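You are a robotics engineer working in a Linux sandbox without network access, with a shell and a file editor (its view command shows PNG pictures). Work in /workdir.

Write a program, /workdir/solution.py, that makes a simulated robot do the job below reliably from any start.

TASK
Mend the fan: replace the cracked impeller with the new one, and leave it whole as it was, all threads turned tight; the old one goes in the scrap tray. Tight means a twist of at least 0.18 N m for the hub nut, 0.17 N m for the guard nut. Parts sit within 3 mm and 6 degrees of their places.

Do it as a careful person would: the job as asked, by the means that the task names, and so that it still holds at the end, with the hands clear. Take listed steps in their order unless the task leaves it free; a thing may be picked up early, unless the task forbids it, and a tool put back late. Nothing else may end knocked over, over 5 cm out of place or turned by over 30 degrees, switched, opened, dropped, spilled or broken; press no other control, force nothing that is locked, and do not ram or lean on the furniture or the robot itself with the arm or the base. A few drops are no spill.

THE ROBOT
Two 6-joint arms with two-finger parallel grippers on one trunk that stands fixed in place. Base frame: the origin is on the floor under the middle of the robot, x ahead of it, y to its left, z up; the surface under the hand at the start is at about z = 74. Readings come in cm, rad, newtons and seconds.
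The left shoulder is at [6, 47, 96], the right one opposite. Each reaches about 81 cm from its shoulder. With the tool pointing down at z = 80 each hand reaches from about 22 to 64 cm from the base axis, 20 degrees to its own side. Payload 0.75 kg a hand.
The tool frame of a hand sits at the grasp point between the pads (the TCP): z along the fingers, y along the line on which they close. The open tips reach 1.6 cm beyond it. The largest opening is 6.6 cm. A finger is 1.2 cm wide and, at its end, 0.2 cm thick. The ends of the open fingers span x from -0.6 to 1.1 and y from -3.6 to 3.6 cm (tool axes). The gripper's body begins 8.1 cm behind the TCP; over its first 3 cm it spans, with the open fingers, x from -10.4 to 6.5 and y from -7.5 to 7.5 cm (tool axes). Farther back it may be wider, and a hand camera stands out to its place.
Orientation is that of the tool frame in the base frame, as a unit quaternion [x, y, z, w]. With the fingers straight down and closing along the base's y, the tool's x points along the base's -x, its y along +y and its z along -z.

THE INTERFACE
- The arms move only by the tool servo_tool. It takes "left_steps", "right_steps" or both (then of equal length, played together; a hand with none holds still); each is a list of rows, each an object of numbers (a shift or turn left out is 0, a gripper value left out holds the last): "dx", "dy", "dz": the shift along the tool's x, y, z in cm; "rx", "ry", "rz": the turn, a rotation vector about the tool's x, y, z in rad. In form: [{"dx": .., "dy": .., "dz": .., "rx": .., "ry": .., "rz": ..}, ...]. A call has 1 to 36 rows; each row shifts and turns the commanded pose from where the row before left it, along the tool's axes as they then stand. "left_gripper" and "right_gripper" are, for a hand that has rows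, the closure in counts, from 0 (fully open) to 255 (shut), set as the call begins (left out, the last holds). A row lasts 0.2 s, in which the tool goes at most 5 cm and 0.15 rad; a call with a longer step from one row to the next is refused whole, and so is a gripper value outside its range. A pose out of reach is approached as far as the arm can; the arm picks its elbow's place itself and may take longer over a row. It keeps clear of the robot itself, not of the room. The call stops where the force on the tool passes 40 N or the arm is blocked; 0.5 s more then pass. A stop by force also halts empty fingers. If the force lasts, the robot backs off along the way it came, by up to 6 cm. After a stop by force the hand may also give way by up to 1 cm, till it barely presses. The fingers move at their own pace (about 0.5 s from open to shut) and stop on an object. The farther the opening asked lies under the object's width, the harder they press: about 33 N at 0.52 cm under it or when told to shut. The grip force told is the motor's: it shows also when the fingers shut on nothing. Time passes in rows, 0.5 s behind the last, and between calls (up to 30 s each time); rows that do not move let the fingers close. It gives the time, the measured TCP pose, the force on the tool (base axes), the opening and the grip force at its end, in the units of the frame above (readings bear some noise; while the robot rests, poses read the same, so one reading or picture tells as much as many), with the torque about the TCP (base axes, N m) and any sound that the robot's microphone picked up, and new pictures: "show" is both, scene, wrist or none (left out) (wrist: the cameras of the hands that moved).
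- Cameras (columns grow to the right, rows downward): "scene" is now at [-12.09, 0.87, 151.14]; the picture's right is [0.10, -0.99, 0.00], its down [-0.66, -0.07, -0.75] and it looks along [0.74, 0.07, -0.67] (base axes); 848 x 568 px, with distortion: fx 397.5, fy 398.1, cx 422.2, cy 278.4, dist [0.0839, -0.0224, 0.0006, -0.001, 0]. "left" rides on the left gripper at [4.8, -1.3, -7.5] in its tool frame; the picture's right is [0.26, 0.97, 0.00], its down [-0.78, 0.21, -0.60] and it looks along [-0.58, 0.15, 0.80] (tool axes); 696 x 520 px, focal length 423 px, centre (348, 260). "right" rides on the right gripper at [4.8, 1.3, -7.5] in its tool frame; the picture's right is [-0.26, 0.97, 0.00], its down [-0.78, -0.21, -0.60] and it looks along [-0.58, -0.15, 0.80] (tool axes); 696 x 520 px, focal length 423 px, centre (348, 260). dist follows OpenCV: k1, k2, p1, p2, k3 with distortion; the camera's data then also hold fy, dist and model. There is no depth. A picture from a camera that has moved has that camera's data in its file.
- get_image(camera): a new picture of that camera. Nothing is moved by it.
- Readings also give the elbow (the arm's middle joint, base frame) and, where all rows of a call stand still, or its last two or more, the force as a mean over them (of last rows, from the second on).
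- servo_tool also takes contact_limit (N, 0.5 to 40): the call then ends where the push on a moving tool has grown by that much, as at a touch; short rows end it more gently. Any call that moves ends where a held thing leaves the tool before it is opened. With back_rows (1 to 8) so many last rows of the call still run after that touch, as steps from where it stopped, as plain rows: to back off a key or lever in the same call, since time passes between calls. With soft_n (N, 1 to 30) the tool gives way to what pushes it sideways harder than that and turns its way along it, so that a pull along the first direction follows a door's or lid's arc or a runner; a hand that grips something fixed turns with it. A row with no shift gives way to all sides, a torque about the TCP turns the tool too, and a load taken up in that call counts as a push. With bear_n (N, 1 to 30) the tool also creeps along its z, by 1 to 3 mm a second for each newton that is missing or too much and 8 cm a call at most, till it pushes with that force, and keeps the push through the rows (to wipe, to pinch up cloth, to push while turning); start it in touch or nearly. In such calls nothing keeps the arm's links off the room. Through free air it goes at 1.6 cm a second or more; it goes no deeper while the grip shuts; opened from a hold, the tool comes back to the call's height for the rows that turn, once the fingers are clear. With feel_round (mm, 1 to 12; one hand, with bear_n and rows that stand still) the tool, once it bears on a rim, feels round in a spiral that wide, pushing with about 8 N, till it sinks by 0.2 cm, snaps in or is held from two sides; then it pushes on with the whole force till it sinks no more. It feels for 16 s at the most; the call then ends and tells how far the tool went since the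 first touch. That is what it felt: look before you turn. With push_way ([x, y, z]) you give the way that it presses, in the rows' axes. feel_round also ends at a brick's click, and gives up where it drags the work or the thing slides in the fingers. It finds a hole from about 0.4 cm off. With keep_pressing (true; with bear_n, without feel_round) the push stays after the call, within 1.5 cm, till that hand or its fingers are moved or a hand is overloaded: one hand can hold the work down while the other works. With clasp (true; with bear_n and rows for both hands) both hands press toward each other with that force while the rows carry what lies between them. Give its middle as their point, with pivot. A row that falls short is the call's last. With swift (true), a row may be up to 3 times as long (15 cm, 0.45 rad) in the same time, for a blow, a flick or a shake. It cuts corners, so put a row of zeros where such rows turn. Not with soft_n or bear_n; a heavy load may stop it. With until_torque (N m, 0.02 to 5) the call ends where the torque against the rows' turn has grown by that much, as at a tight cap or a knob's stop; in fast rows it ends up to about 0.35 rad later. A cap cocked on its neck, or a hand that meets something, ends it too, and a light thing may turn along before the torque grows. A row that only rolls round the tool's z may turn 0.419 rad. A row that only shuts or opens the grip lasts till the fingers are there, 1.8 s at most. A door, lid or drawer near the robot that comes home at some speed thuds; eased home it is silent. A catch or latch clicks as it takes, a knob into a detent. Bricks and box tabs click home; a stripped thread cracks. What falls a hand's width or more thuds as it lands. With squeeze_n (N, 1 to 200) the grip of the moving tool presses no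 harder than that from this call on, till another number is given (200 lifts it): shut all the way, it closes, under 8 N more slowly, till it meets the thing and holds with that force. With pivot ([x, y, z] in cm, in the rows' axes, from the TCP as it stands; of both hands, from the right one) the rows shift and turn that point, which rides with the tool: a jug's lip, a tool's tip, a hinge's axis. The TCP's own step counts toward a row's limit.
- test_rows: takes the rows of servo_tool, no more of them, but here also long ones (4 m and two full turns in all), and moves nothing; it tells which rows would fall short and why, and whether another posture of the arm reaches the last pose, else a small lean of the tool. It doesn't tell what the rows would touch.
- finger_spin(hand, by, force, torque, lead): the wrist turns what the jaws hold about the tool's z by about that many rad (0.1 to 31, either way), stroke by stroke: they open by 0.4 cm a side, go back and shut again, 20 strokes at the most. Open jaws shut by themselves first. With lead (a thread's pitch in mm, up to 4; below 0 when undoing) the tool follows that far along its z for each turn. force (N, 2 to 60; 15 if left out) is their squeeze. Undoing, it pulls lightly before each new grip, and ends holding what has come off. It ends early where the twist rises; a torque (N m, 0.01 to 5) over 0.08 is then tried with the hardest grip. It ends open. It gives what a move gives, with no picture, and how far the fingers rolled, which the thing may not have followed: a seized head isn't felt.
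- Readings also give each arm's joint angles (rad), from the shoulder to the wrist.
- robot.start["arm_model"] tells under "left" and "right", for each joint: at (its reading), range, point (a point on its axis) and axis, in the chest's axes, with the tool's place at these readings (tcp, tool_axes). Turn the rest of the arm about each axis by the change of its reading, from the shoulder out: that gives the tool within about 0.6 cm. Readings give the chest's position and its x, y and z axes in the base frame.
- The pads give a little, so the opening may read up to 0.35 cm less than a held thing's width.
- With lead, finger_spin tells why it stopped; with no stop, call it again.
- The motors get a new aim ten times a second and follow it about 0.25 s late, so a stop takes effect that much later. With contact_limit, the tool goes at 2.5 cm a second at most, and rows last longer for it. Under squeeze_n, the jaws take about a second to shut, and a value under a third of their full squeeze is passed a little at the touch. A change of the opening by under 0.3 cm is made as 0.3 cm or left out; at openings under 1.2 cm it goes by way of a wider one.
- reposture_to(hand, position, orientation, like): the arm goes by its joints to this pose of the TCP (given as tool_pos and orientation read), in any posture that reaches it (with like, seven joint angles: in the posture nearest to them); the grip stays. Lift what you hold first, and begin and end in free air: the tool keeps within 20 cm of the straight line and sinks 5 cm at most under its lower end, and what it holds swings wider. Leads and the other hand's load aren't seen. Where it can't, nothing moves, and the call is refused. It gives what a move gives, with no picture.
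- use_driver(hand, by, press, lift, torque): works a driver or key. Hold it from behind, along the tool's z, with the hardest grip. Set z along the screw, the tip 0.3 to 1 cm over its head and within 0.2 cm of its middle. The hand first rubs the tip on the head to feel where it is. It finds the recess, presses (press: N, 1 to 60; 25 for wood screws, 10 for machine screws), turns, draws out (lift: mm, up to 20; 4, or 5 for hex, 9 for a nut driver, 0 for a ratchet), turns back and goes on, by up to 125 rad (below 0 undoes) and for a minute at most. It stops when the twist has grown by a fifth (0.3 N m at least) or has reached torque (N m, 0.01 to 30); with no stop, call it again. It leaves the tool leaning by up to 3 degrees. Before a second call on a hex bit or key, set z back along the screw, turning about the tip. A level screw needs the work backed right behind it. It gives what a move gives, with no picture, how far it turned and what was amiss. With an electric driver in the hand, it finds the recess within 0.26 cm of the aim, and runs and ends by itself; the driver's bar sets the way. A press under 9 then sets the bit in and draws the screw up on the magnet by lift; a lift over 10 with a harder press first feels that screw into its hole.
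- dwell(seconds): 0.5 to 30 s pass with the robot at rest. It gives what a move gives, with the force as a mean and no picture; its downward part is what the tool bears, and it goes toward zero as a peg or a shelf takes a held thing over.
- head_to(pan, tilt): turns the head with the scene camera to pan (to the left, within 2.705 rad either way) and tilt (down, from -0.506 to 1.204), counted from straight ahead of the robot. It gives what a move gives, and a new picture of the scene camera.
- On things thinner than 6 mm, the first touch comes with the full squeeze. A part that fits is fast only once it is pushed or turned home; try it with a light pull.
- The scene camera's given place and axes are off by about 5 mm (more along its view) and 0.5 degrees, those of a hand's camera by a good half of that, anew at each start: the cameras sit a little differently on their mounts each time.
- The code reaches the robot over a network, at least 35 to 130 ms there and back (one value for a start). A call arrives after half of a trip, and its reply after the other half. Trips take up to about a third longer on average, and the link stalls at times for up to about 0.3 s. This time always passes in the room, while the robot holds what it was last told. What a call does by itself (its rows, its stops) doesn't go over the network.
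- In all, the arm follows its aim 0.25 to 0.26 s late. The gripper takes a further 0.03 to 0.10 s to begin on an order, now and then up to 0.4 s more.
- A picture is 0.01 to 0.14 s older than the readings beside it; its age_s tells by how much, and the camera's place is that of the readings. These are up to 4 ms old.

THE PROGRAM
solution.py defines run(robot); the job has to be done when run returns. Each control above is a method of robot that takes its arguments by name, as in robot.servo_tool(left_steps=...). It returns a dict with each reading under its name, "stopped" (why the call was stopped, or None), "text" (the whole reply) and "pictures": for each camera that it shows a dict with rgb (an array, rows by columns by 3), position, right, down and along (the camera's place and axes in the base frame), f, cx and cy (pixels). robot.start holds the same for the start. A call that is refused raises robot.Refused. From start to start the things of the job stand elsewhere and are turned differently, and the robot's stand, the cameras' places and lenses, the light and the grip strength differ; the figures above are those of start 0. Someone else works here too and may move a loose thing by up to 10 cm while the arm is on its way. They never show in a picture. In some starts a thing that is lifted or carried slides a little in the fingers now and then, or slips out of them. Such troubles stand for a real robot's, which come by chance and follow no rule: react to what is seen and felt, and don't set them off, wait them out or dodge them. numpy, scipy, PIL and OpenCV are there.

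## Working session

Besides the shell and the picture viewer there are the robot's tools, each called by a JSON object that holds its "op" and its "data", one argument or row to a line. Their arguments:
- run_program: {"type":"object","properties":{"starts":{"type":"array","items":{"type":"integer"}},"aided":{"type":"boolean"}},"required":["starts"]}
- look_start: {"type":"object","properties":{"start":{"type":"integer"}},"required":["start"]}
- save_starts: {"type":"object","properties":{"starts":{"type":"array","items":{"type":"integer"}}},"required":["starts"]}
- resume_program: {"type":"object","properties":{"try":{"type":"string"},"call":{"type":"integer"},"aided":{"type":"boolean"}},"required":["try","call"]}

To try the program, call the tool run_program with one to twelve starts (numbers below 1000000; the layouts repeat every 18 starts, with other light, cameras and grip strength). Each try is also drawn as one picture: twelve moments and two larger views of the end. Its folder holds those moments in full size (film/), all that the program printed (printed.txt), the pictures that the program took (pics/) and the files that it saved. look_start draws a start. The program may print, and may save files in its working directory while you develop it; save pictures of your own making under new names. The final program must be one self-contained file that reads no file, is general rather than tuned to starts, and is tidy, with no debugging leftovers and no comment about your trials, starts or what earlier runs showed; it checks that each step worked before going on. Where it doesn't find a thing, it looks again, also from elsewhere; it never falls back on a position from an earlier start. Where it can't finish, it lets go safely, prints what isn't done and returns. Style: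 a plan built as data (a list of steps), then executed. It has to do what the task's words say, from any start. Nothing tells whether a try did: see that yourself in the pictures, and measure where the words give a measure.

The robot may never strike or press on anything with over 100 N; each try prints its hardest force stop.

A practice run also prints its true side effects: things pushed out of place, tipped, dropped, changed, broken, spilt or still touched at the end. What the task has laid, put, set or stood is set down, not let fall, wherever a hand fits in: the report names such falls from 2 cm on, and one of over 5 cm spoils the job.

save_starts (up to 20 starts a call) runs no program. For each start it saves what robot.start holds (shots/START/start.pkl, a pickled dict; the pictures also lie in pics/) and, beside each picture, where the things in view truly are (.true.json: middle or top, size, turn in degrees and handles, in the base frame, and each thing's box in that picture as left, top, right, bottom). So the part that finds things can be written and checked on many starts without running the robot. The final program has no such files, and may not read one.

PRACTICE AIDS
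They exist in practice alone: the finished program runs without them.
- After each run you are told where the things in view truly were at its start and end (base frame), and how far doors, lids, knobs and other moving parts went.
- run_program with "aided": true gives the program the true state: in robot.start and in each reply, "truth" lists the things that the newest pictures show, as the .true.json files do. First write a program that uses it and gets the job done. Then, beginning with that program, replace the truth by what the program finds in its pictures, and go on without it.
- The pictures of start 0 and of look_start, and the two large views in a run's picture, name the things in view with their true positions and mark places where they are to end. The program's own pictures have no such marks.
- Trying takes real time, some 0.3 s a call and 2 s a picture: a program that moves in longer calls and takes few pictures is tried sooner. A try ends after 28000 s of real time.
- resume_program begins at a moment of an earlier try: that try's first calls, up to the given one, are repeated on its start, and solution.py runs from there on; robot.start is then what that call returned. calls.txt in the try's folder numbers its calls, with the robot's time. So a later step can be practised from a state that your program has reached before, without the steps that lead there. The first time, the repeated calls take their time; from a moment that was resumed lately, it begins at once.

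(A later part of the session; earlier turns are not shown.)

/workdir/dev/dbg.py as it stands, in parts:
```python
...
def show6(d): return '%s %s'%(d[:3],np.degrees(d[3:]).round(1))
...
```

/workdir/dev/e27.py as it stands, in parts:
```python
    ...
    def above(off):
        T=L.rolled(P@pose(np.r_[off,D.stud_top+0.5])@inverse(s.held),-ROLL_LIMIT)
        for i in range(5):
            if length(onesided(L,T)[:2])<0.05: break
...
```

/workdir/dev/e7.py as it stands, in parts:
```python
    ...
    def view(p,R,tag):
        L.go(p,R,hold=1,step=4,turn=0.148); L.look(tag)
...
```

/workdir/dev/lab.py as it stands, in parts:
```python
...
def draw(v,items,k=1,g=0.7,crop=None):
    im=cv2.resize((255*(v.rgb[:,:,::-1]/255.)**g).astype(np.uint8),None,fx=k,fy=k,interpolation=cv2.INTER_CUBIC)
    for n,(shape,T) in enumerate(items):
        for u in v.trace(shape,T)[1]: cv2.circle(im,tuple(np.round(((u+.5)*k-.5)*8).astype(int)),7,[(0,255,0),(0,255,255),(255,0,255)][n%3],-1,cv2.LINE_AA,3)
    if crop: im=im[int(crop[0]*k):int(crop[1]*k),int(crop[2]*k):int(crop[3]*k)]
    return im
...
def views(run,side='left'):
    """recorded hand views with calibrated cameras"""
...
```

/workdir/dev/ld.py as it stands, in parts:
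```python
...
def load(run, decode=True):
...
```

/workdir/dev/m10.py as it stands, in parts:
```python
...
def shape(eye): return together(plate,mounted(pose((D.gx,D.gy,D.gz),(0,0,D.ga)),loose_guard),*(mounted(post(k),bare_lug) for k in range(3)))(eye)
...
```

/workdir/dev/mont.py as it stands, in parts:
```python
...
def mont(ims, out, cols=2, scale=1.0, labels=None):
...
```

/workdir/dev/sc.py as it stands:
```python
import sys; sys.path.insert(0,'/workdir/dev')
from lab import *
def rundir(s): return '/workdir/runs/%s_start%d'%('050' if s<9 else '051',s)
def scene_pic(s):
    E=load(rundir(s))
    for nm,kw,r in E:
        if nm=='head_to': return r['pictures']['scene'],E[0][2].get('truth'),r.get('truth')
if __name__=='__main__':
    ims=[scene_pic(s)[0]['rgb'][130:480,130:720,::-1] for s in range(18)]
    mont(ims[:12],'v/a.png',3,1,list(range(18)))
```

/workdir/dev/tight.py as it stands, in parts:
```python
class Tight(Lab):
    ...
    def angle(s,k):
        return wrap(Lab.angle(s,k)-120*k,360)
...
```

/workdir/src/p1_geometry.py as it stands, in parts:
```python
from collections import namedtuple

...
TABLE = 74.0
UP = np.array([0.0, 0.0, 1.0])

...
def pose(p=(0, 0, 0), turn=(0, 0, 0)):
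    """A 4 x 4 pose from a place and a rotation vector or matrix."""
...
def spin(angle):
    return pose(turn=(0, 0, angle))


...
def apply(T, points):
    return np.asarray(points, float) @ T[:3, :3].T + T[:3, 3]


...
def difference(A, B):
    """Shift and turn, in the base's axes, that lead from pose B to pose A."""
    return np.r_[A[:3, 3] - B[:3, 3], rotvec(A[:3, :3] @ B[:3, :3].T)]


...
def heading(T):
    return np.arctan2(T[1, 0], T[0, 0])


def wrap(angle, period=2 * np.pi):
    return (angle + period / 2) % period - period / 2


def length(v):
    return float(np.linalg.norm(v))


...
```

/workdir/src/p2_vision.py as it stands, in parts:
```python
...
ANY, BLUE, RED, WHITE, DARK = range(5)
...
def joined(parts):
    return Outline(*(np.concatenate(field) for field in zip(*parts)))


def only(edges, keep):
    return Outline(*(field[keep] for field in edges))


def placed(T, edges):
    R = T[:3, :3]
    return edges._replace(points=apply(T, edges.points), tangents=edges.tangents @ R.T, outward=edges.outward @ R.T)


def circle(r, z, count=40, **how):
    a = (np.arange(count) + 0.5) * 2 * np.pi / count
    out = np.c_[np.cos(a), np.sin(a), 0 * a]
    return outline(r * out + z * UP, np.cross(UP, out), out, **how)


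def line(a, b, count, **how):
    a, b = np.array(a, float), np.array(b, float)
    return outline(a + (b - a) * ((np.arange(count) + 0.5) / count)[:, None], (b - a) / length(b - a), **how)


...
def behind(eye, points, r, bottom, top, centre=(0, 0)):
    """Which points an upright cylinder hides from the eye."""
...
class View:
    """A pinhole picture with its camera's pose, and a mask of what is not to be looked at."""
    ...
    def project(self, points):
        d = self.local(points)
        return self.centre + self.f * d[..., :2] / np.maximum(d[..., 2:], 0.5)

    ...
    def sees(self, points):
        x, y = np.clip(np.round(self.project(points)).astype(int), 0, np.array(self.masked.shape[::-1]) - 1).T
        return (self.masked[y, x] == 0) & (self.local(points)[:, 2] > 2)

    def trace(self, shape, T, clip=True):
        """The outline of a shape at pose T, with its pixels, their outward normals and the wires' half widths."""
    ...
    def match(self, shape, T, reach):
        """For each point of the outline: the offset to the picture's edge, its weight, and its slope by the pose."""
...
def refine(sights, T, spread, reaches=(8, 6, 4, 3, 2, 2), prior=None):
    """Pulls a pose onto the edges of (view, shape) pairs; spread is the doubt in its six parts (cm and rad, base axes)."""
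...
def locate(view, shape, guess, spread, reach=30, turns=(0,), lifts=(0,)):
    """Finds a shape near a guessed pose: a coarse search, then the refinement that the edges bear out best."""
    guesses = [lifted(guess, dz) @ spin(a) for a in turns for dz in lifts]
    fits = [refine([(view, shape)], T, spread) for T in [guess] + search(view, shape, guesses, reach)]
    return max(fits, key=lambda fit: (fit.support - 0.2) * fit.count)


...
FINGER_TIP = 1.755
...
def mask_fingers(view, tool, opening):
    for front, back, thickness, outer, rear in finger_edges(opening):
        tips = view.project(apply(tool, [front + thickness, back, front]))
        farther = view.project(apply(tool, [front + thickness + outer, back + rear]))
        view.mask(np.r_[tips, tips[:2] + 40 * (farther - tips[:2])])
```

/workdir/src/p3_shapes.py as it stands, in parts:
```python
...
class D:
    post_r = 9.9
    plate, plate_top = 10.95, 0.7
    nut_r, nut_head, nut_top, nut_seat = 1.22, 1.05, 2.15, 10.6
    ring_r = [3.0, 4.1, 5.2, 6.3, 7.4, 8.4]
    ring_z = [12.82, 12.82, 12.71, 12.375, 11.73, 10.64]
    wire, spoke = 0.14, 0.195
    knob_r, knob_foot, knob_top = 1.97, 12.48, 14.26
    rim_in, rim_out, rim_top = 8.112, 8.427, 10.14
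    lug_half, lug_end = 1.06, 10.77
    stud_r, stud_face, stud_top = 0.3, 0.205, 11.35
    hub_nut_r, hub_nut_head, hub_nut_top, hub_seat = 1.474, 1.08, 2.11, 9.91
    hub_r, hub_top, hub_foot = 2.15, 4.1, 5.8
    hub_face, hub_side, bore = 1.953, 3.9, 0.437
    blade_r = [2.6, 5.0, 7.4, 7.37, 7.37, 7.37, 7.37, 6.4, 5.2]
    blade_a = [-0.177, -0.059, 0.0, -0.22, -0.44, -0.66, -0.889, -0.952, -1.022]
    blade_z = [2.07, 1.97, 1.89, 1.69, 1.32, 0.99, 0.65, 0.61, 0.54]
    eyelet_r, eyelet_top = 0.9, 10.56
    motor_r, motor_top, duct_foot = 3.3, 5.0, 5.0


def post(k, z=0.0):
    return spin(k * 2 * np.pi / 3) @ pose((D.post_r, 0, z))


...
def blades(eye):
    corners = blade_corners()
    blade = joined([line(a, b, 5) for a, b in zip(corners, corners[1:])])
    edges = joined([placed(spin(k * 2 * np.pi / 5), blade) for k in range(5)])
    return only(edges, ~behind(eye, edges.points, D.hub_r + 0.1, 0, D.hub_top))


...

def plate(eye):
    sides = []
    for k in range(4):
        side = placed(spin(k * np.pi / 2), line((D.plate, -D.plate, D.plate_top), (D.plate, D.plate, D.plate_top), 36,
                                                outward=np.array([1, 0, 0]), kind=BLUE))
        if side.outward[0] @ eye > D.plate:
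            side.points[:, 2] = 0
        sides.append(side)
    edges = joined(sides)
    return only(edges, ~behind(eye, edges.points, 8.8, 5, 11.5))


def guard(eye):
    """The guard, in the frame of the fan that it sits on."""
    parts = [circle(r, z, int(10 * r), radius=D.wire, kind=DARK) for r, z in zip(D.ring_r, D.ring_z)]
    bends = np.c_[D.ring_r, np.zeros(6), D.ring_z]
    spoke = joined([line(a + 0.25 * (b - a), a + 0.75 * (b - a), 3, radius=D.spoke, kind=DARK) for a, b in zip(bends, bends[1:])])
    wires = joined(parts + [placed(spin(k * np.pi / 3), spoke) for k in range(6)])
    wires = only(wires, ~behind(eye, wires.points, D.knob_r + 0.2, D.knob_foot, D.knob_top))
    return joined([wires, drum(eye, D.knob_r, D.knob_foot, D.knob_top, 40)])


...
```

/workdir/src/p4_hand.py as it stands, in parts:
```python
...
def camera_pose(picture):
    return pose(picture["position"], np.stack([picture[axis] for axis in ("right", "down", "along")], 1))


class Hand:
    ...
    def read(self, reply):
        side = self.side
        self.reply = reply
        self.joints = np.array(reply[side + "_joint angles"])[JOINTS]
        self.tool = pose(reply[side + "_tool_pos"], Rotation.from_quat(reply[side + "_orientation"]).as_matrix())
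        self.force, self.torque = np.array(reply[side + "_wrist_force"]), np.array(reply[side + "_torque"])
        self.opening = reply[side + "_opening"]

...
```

View /workdir/v/a.png

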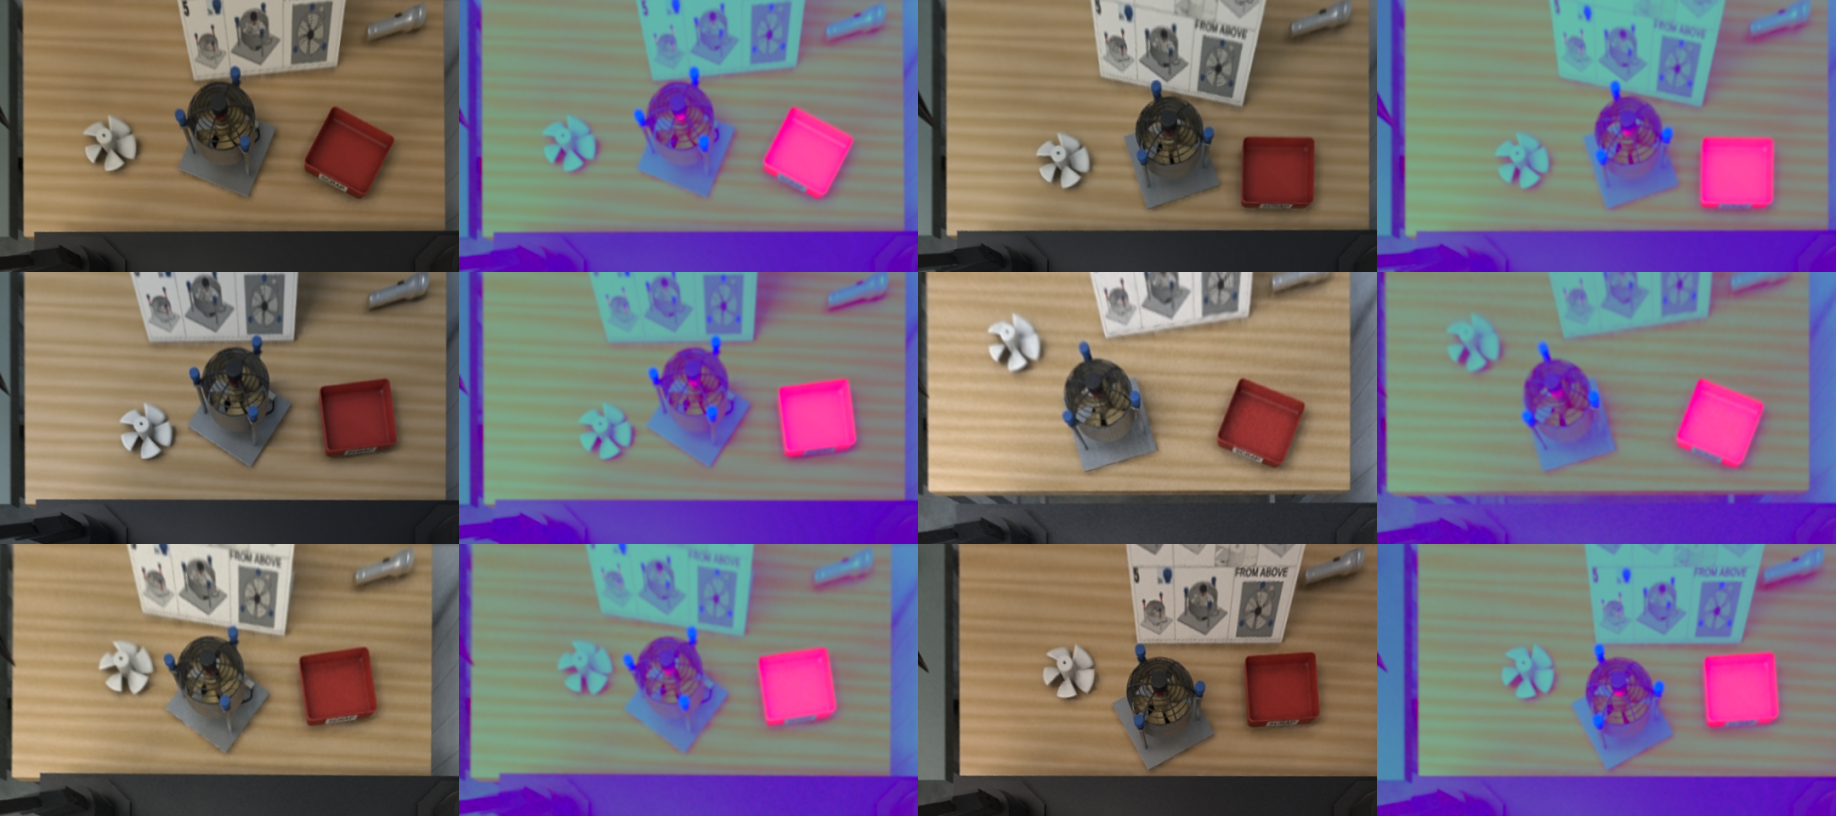

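View /workdir/v/b.png

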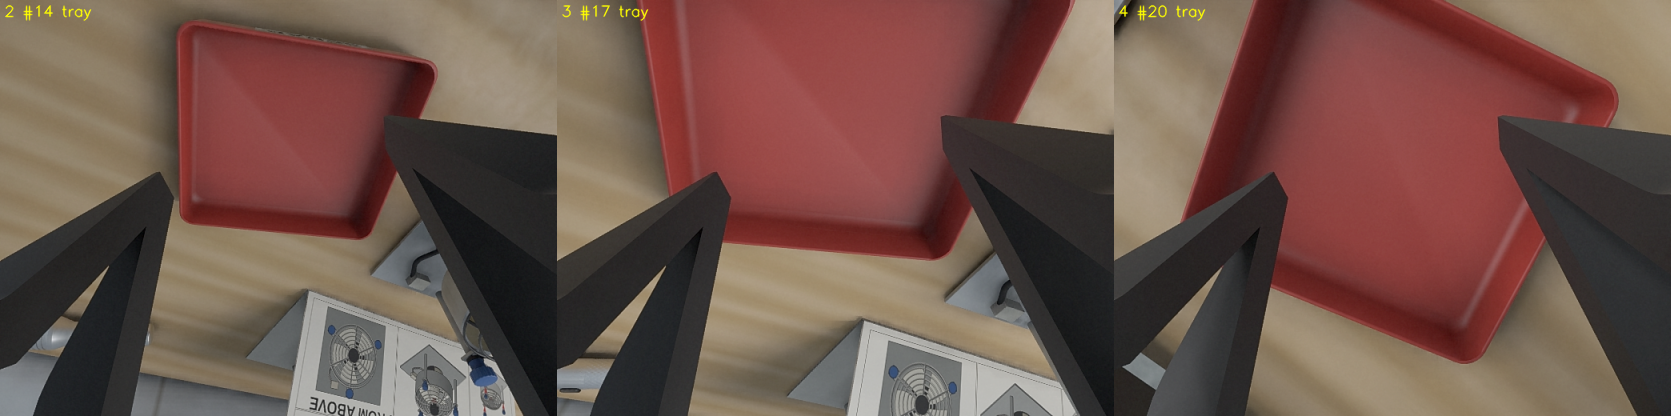

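```bash
cd /workdir && cat > dev/k2.py <<'EOF'
import sys; sys.path.insert(0,'/workdir/dev')
from lab import *
NUTSP=(.4,.4,.3,.001,.001,.001)
out=[]
for run in ['022_start10','042_start10','049_start10']+[p.split('/')[-1] for p in sorted(glob.glob('/workdir/runs/030_*'))]:
    V=views('/workdir/runs/'+run);n=0
    for v in V:
        if v.tag not in('open','held','after','loose','done') or not v.truth: continue
        N=[t for t in v.truth if t['name']=='guard nut']
        if not N: continue
        t=min(N,key=lambda t:length(np.array(t['centre'])-v.tool[:3,3]))
        if length(np.array(t['centre'])-v.tool[:3,3])>5.5: continue
        best=None
        for dz in (1.5,2.7):
            T=pose(apply(v.tool,[0,0,FINGER_TIP+dz]),(0,0,np.radians(t['yaw'])))
            f=locate(v,guard_nut,T,NUTSP,18)
            if best is None or f.support>best.support: best=f
        if best.support>0.7:
            out.append((run,v.n,v.tag,v.rgb,v.camera,v.tool,v.opening,best.pose,t['yaw'],v.f,v.centre));n+=1
    print(run,n,flush=True)
pickle.dump(out,open('/tmp/knurl.pkl','wb'))
EOF
time python3 dev/k2.py; cat > dev/k3.py <<'EOF'
import sys; sys.path.insert(0,'/workdir/dev')
from lab import *
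O=pickle.load(open('/tmp/knurl.pkl','rb'))
def mk(o):
    v=View(dict(rgb=o[3],f=o[9],cx=o[10][0]+.5,cy=o[10][1]+.5),o[4]);mask_fingers(v,o[5],o[6]);return v
if __name__=='__main__':
    ims=[]
    for o in O[::len(O)//12][:12]:
        v=mk(o);u=v.project(apply(o[7],[0,0,1.6])).astype(int)
        ims.append(draw(v,[],2,crop=(max(u[1]-90,0),u[1]+90,u[0]-100,u[0]+100)))
    mont(ims,'v/a.png',4,1)
EOF
python3 dev/k3.py
```

```text
022_start10 31
042_start10 20
049_start10 37
030_start10 14
030_start100 17
030_start28 20
030_start46 13
030_start64 18
030_start82 16
real	0m25.072s
user	0m23.606s
sys	0m1.553s
```

View /workdir/v/a.png

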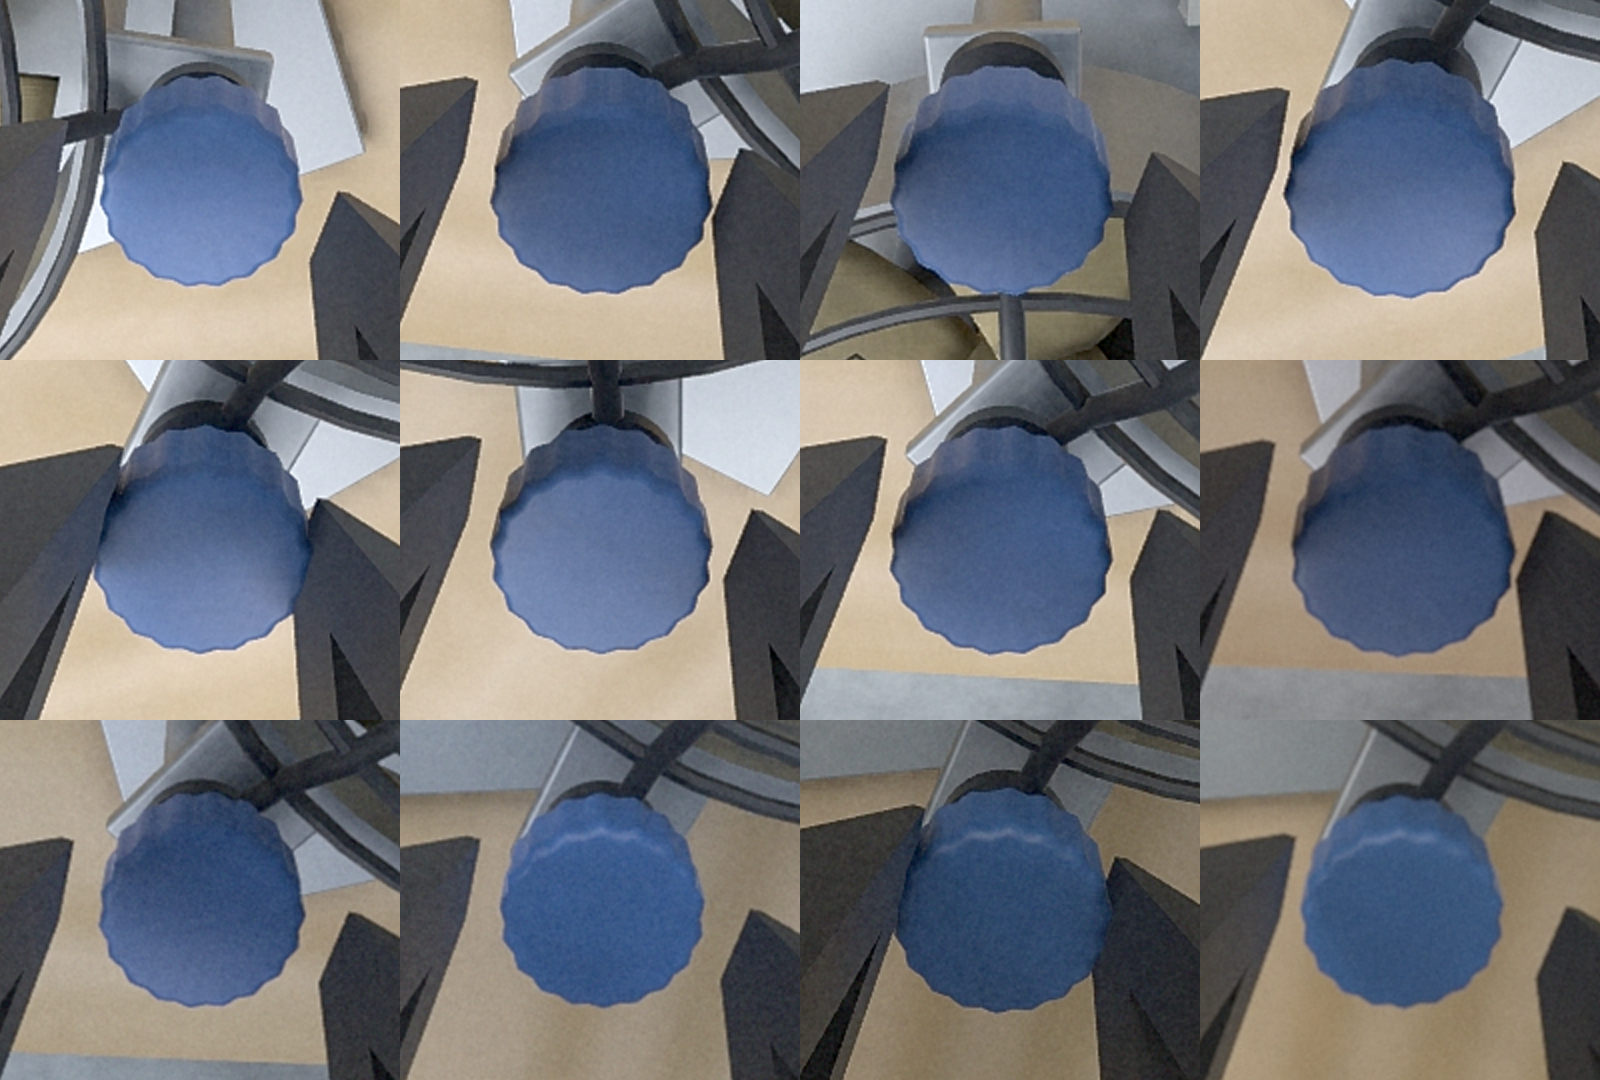

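```bash
cd /workdir && cat > dev/k4.py <<'EOF'
import sys; sys.path.insert(0,'/workdir/dev')
from k3 import *
def knurl(view,T):
    def far_rim(eye):
        rim=circle(D.nut_r,D.nut_top-0.05,180,kind=BLUE)
        return only(rim,rim.outward@eye<-0.15*length(eye[:2]))
    edges=view.trace(far_rim,T)[0]
    offset,clear,_,_=view.match(far_rim,T,5)
    out=edges.outward@T[:3,:3];a=np.arctan2(out[:,1],out[:,0])
    A=np.c_[np.cos(18*a),np.sin(18*a),np.ones(len(a)),np.cos(a),np.sin(a),np.cos(2*a),np.sin(2*a)]
    w=clear
    for i in range(3):
        x=np.linalg.lstsq(A*w[:,None],offset*w,rcond=None)[0];r=offset-A@x;w=clear/(1+(r/0.8)**2)
    return np.degrees(np.arctan2(x[1],x[0])/18),np.hypot(*x[:2]),np.median(np.abs(r)),len(a)
last=None
for o in O:
    k=knurl(mk(o),o[7])
    if o[0]!=last: print();print(o[0],end=' ');last=o[0]
    print('%.0f(%.1f,%.1f)'%k[:3],end=' ')
EOF
python3 dev/k4.py
```

```text
022_start10 10(0.6,0.1) 10(0.7,0.1) 10(0.7,0.1) 10(0.7,0.1) 10(0.7,0.1) -10(0.7,0.1) -10(0.7,0.1) -10(0.7,0.1) 9(0.7,0.1) 9(0.7,0.1) 9(0.6,0.1) 9(0.7,0.1) 9(0.7,0.1) 9(0.7,0.1) 10(0.7,0.1) 9(0.7,0.2) 9(0.7,0.2) 9(0.7,0.1) 10(0.7,0.1) 9(0.7,0.2) 10(0.7,0.1) -10(0.7,0.1) -10(0.7,0.1) 9(0.7,0.1) 10(0.6,0.2) 9(0.8,0.2) -10(0.7,0.2) 9(0.6,0.3) -10(0.6,0.3) 9(0.7,0.3) 9(0.7,0.3) 
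042_start10 9(0.7,0.1) 8(0.8,0.1) 9(0.7,0.1) 9(0.7,0.2) 9(0.6,0.2) 9(0.6,0.2) 10(0.7,0.2) 9(0.7,0.2) 9(0.5,0.2) 9(0.8,0.2) 9(0.7,0.1) 9(0.6,0.1) 9(0.7,0.1) 9(0.8,0.0) 9(0.7,0.1) 9(0.7,0.1) 9(0.7,0.1) 9(0.7,0.1) 9(0.7,0.1) 9(0.7,0.1) 
049_start10 10(0.7,0.1) 10(0.7,0.2) -10(0.7,0.2) 7(0.7,0.1) 8(0.7,0.1) 8(0.6,0.1) 10(0.6,0.1) 10(0.6,0.1) 10(0.7,0.1) 10(0.6,0.1) 9(0.7,0.1) 7(0.7,0.1) 8(0.7,0.2) 9(0.6,0.1) 10(0.7,0.1) 10(0.7,0.2) 8(0.7,0.1) 9(0.7,0.1) 9(0.7,0.2) 9(0.6,0.1) 9(0.7,0.1) -10(0.7,0.1) -10(0.7,0.1) 9(0.7,0.1) 9(0.7,0.1) -10(0.7,0.2) 10(0.7,0.1) -10(0.7,0.2) -10(0.7,0.1) 9(0.7,0.2) 9(0.7,0.2) 9(0.6,0.1) 10(0.7,0.1) -9(0.7,0.1) -9(0.7,0.1) -9(0.5,0.2) 10(0.6,0.2) 
030_start10 9(0.6,0.1) 9(0.7,0.1) 9(0.7,0.1) 9(0.7,0.1) 10(0.6,0.2) -10(0.7,0.3) -10(0.7,0.3) 9(0.7,0.2) 10(0.8,0.3) 9(0.6,0.2) 8(0.6,0.1) 9(0.6,0.1) 9(0.6,0.1) 8(0.7,0.1) 
030_start100 9(0.6,0.1) 9(0.6,0.1) 9(0.7,0.1) 9(0.6,0.2) 9(0.7,0.1) 10(0.6,0.3) -10(0.5,0.4) 9(0.6,0.2) 9(0.6,0.1) 8(0.6,0.2) 10(0.7,0.2) 9(0.6,0.2) 9(0.6,0.2) 9(0.6,0.2) 9(0.6,0.2) 9(0.6,0.1) 9(0.6,0.1) 
030_start28 10(0.6,0.1) 9(0.6,0.1) 9(0.7,0.2) 10(0.7,0.2) 9(0.7,0.1) 9(0.7,0.2) 10(0.7,0.3) 10(0.7,0.2) 10(0.7,0.3) 10(0.8,0.3) 8(0.6,0.2) 9(0.6,0.1) 9(0.7,0.2) 9(0.6,0.2) 8(0.7,0.1) 9(0.6,0.2) 9(0.6,0.2) 9(0.7,0.2) 9(0.6,0.1) 9(0.7,0.2) 
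030_start46 9(0.6,0.1) 9(0.7,0.1) 9(0.6,0.1) -10(0.7,0.1) 9(0.7,0.1) 10(0.6,0.2) -10(0.6,0.3) -10(0.7,0.2) 9(0.6,0.2) 9(0.6,0.1) 9(0.7,0.2) 9(0.7,0.1) 9(0.6,0.1) 
030_start64 9(0.6,0.1) 10(0.7,0.1) 10(0.7,0.1) 10(0.6,0.2) 10(0.6,0.3) 10(0.8,0.2) 9(0.6,0.1) 9(0.6,0.2) 9(0.7,0.2) 9(0.6,0.2) 9(0.6,0.2) 9(0.7,0.2) 9(0.7,0.1) 9(0.6,0.2) 8(0.6,0.2) 9(0.7,0.1) 9(0.7,0.1) 9(0.7,0.1) 
030_start82 9(0.7,0.1) 9(0.7,0.1) 9(0.7,0.1) 9(0.7,0.1) 9(0.7,0.1) -10(0.7,0.2) 10(0.7,0.3) -10(0.8,0.3) 9(0.6,0.1) 9(0.7,0.1) 9(0.7,0.1) 8(0.7,0.1) 9(0.6,0.2) 9(0.7,0.2) 9(0.7,0.2) 8(0.7,0.1) 
```

```bash
cd /workdir
python3 - <<'EOF'
import re
p='/workdir/src/p3_shapes.py'
s=open(p).read()
s=s.replace("    motor_r, motor_top, duct_foot = 3.3, 5.0, 5.0\n","    tray_x, tray_y, tray_top, tray_floor = 10.0, 9.25, 3.5, 0.4\n")
old=s[s.index("def plate(eye):"):s.index("def guard(eye):")]
new='''def slab(eye, halves, top, corner, kind):
    """The silhouette of a flat box without its corners, seen from above."""
    sides = []
    for k in range(4):
        x, y = halves[k % 2], halves[1 - k % 2] - corner
        side = placed(spin(k * np.pi / 2), line((x, -y, top), (x, y, top), 36, outward=np.array([1, 0, 0]), kind=kind))
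        if side.outward[0] @ eye > x:
            side.points[:, 2] = 0
        sides.append(side)
    return joined(sides)


def plate(eye):
    edges = slab(eye, (D.plate, D.plate), D.plate_top, 0, BLUE)
    return only(edges, ~behind(eye, edges.points, 8.8, 5, 11.5))


def tray(eye):
    return slab(eye, (D.tray_x, D.tray_y), D.tray_top, 1.5, RED)


'''
s=s.replace(old,new)
open(p,'w').write(s)
EOF
cat > src/p5_survey.py <<'EOF'
# ---------------------------------------------------------------- charts of the table

CELL = 0.25
GRID = np.stack(np.meshgrid(np.arange(10, 90, CELL), np.arange(-60, 80, CELL), indexing="ij"), -1)
Patch = namedtuple("Patch", "middle area points")


def undistorted(picture):
    lens = np.array([[picture["f"], 0, picture["cx"] - 0.5], [0, picture.get("fy", picture["f"]), picture["cy"] - 0.5], [0, 0, 1]])
    even = lens.copy()
    even[1, 1] = picture["f"]
    rgb = cv2.undistort(picture["rgb"], lens, np.array(picture.get("dist", np.zeros(5)), float), None, even)
    return View(dict(picture, rgb=rgb), camera_pose(picture))


def cells(points):
    index = np.round((np.asarray(points)[..., :2] - GRID[0, 0]) / CELL).astype(int)
    return tuple(np.moveaxis(np.clip(index, 0, np.array(GRID.shape[:2]) - 1), -1, 0))


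def distance_from(point):
    return np.linalg.norm(GRID - np.asarray(point)[:2], axis=2)


def patches(mask, least, most=np.inf):
    labels, count = ndimage.label(mask)
    areas = np.bincount(labels.ravel()) * CELL ** 2
    found = [GRID[labels == n] for n in range(1, count + 1) if least < areas[n] < most]
    return [Patch(points.mean(0), len(points) * CELL ** 2, points) for points in found]


class Chart:
    """A picture spread out on a level plane at some height over the table, and sorted by colour."""

    def __init__(self, view, height=0.0):
        points = np.dstack([GRID, np.full(GRID.shape[:2], TABLE + height)])
        tone = cv2.remap(view.tone, view.project(points).astype(np.float32), None, cv2.INTER_LINEAR, borderMode=cv2.BORDER_REPLICATE)
        r, g, b = np.moveaxis(2 * np.log(tone), -1, 0)
        self.seen = view.sees(points.reshape(-1, 3)).reshape(GRID.shape[:2])
        warm = self.seen & (r - b > 0.2) & (r - g < 0.4)
        red, blue, light = (x - (np.median(x[warm]) if warm.any() else 0) for x in (r - g, b - r, g))
        self.wood = self.seen & (np.abs(red) < 0.14) & (np.abs(blue) < 0.22) & (light > -0.8)
        self.blue = self.seen & (blue > 0.9)
        self.red = self.seen & (red > 0.5)
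        self.white = self.seen & (blue > 0.22) & (blue < 0.6) & (light > -0.15)


def spot_fan(view):
    """The closed fan: three blue nuts on a triangle, and the plate that tells which of them is the first."""
    nuts = [patch.middle for patch in patches(Chart(view, D.nut_seat + 1.6).blue, 2, 20)]
    fits = []
    for trio in combinations(nuts, 3):
        middle = np.mean(trio, 0)
        if all(abs(length(a - b) - D.post_r * 3 ** 0.5) < 1.5 for a, b in combinations(trio, 2)):
            turn = np.angle(sum(complex(*(nut - middle)) ** 3 for nut in trio)) / 3
            fits += [refine([(view, plate)], pose(np.r_[middle, TABLE]) @ spin(turn + k * THIRD), (1, 1, 0.01, 0.001, 0.001, 0.04), (4, 3, 2, 2))
                     for k in range(3)]
    return max(fits, key=lambda fit: fit.support).pose if fits else None


def spot_tray(view):
    for patch in patches(Chart(view, D.tray_top / 2).red, 280, 520):
        middle, _, degrees = cv2.minAreaRect(patch.points.astype(np.float32))
        guesses = [pose(np.r_[middle, TABLE]) @ spin(np.radians(degrees + quarter)) for quarter in (0, 90)]
        return max((refine([(view, tray)], T, (1, 1, 0.01, 0.001, 0.001, 0.1)) for T in guesses), key=lambda fit: fit.support).pose


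def spot_impeller(view):
    """A white patch as wide as an impeller, with wood between its blades."""
    for patch in patches(ndimage.binary_closing(Chart(view, 1.5).white, iterations=2), 50, 190):
        middle, radius = cv2.minEnclosingCircle(patch.points.astype(np.float32))
        if 6 < radius < 9 and patch.area > 0.35 * np.pi * radius ** 2:
            return pose(np.r_[middle, TABLE])
EOF
sed -i 's/^from collections import namedtuple/from collections import namedtuple\nfrom itertools import combinations/; s/^UP = np.array(\[0.0, 0.0, 1.0\])/UP = np.array([0.0, 0.0, 1.0])\nTHIRD = 2 * np.pi \/ 3/' src/p1_geometry.py
sed -i 's/spin(k \* 2 \* np.pi \/ 3) @ pose((D.post_r/spin(k * THIRD) @ pose((D.post_r/' src/p3_shapes.py
sed -i "s/p\[1-4\]/p[1-5]/" dev/lab.py
cat > dev/s2.py <<'EOF'
import sys; sys.path.insert(0,'/workdir/dev')
from sc import *
ims=[];S={}
for s in range(18):
    p,t0,t1=scene_pic(s);v=undistorted(p);t=time.time()
    g=lambda n:[x for x in t0 if x['name']==n][0]
    o=[]
    F,T,I=spot_fan(v),spot_tray(v),spot_impeller(v)
    for P,n,off,per in ((F,'fan frame',90,360),(T,'scrap tray',0,180),(I,'new impeller',0,1)):
        o.append('none' if P is None else '%s %.1f'%(P[:2,3]-g(n)['centre'][:2],wrap(np.degrees(heading(P))-g(n)['yaw']-off,per)))
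    print(s,' | '.join(o),'%.1fs'%(time.time()-t))
    c=Chart(v);im=np.zeros(GRID.shape[:2]+(3,),np.uint8);im[c.seen]=60;im[c.wood]=(60,130,170);im[c.blue]=(255,0,0);im[c.red]=(0,0,255);im[c.white]=255
    ims.append(im[::-1,::-1]);S[s]=(p,t0)
pickle.dump(S,open('/tmp/scenes.pkl','wb'))
mont(ims,'v/a.png',5,0.62,list(range(18)))
EOF
python3 dev/s2.py
```

```text
0 [0.08 0.9 ] -0.2 | [-0.37  1.14] 0.4 | [-0.36  1.11] 0.0 0.1s
1 [ 1.34 -0.34] -0.7 | [ 1.   -1.24] -0.5 | [1.48 0.27] 0.0 0.1s
2 [-1.47 -0.61] -0.1 | [ 0.87 -0.58] -89.7 | [-2.2  -0.88] 0.0 0.1s
3 [0.28 0.71] 0.5 | [2.42 0.75] -89.5 | [-0.37  1.04] 0.0 0.1s
4 [ 0.55 -0.19] 0.6 | [ 2.84 -0.91] -87.8 | [ 0.17 -0.38] 0.0 0.1s
5 [-0.72  0.37] -0.5 | [-0.2  0.7] 0.2 | [-1.05 -0.08] 0.0 0.1s
6 [1.1  0.59] -0.1 | [3.51 0.3 ] -89.5 | [1.04 0.66] 0.0 0.1s
7 [-0.17 -0.07] 0.2 | [1.79 0.67] -88.9 | [-0.77 -0.46] 0.0 0.1s
8 [-0.36  0.88] 0.8 | [0.15 0.36] 0.4 | [-0.84  1.18] 0.0 0.1s
9 [ 1.32 -0.07] 0.1 | [0.66 0.3 ] -0.1 | [ 0.91 -0.34] 0.0 0.1s
10 [0.32 0.26] 0.3 | [ 0.   -0.03] 0.6 | [0.13 0.24] 0.0 0.1s
11 [ 0.06 -0.15] 0.7 | [-0.2   0.02] 0.8 | [-0.46 -0.46] 0.0 0.1s
12 [-0.03  0.6 ] 0.3 | [-0.02  0.39] -0.0 | [-0.09  1.12] 0.0 0.1s
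13 [ 0.31 -0.33] -0.6 | [ 2.14 -0.33] 89.6 | [ 0.2  -0.42] 0.0 0.1s
14 [ 1.41 -0.47] 0.3 | [ 3.06 -0.27] -88.1 | [ 1.12 -0.27] 0.0 0.1s
15 [0.07 0.69] 0.9 | [2.69 0.2 ] -89.4 | [-0.48  1.  ] 0.0 0.1s
16 [0.03 0.64] -0.1 | [2.33 0.14] -89.8 | [-0.12  0.7 ] 0.0 0.1s
17 [0.78 0.15] 0.4 | [1.63 0.06] 0.8 | [0.19 0.1 ] 0.0 0.1s
```

View /workdir/v/a.png

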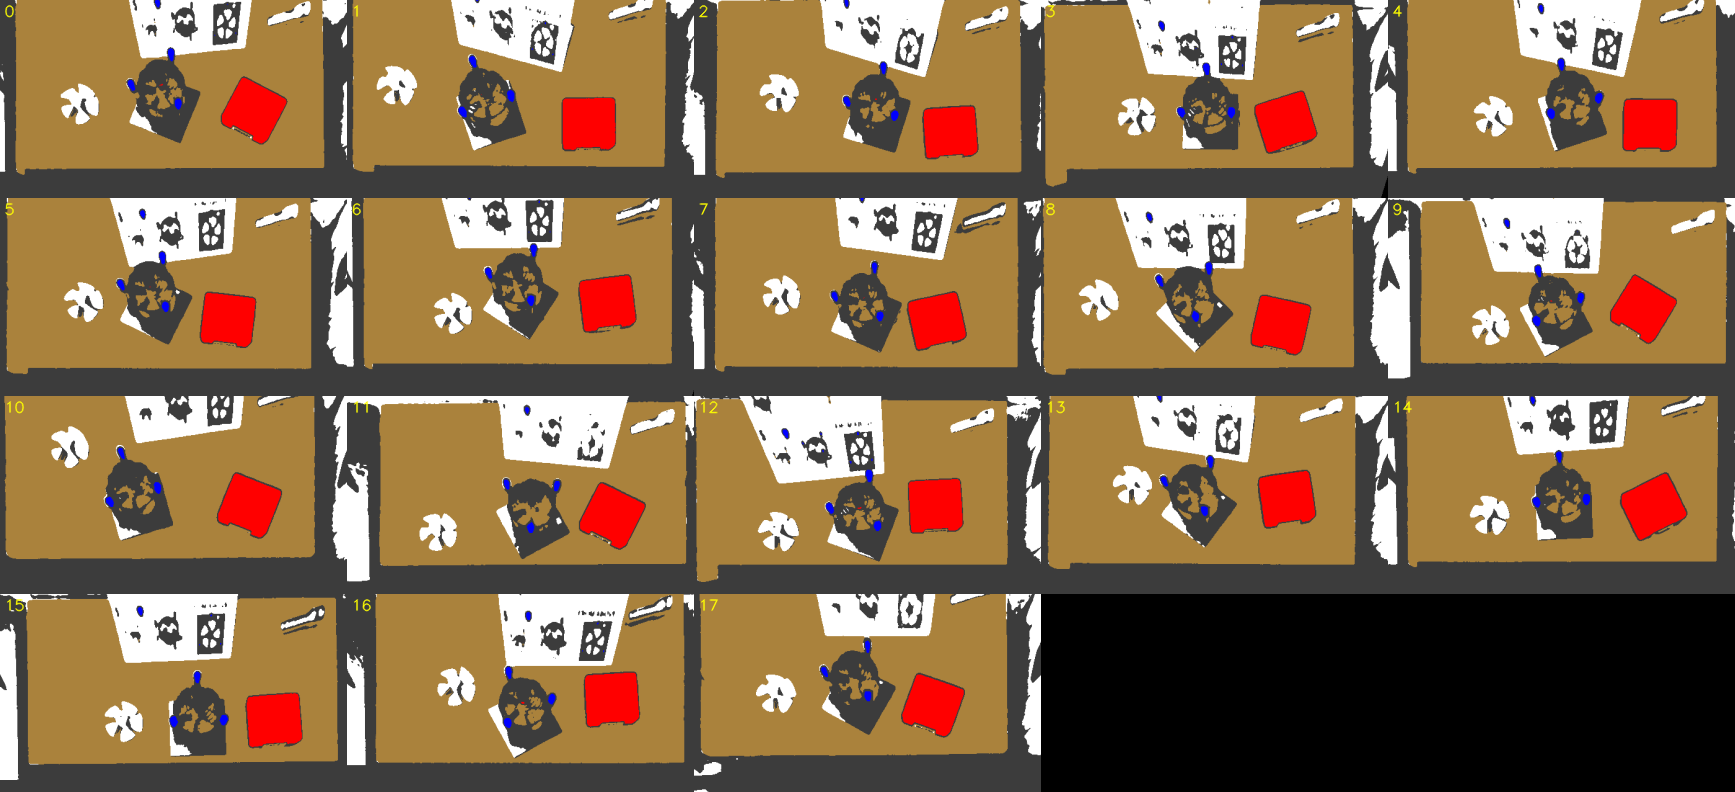

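```bash
cd /workdir && cat > dev/s3.py <<'EOF'
import sys; sys.path.insert(0,'/workdir/dev')
from sc import *
S=pickle.load(open('/tmp/scenes.pkl','rb'))
print({tuple([x for x in S[s][1] if x['name']=='scrap tray'][0]['size']) for s in S})
ims=[]
for s in (0,3,6):
    t=[x for x in S[s][1] if x['name']=='scrap tray'][0];T=pose(np.r_[t['centre'][:2],74],(0,0,np.radians(t['yaw'])))
    v=undistorted(S[s][0]);f=refine([(v,tray)],T,(1,1,.01,.001,.001,.1));u=v.project(T[:3,3]).astype(int)
    ims.append(draw(v,[(tray,f.pose)],3,crop=(u[1]-75,u[1]+65,u[0]-90,u[0]+90)))
    for v in [v for v in views(rundir(s),'right') if v.tag=='tray'][:2]:
        f=locate(v,tray,T,(1,1,1,.04,.04,.1),45);print(s,'%.2f'%f.support,show6(difference(f.pose,T)))
        ims.append(draw(v,[(tray,f.pose)],0.8))
mont(ims,'v/a.png',3,1)
EOF
python3 dev/s3.py
```

```text
{(20.0, 18.5, 3.5)}
0 1.00 [ 0.68  0.85 -0.4 ] [-2.7 -2.8  4.3]
0 1.00 [ 0.37  0.49 -0.3 ] [-0.9 -1.9  5. ]
3 1.00 [ 0.97 -0.34 -1.08] [-1.2  0.8 -0.2]
3 1.00 [ 0.29 -0.38 -0.36] [-1.3 -0.2  0. ]
6 0.93 [-0.11  0.94 -0.65] [ 1.2  4.8 -0.2]
6 1.00 [-0.33  0.45 -0.26] [ 1.9  1.7 -0.5]
```

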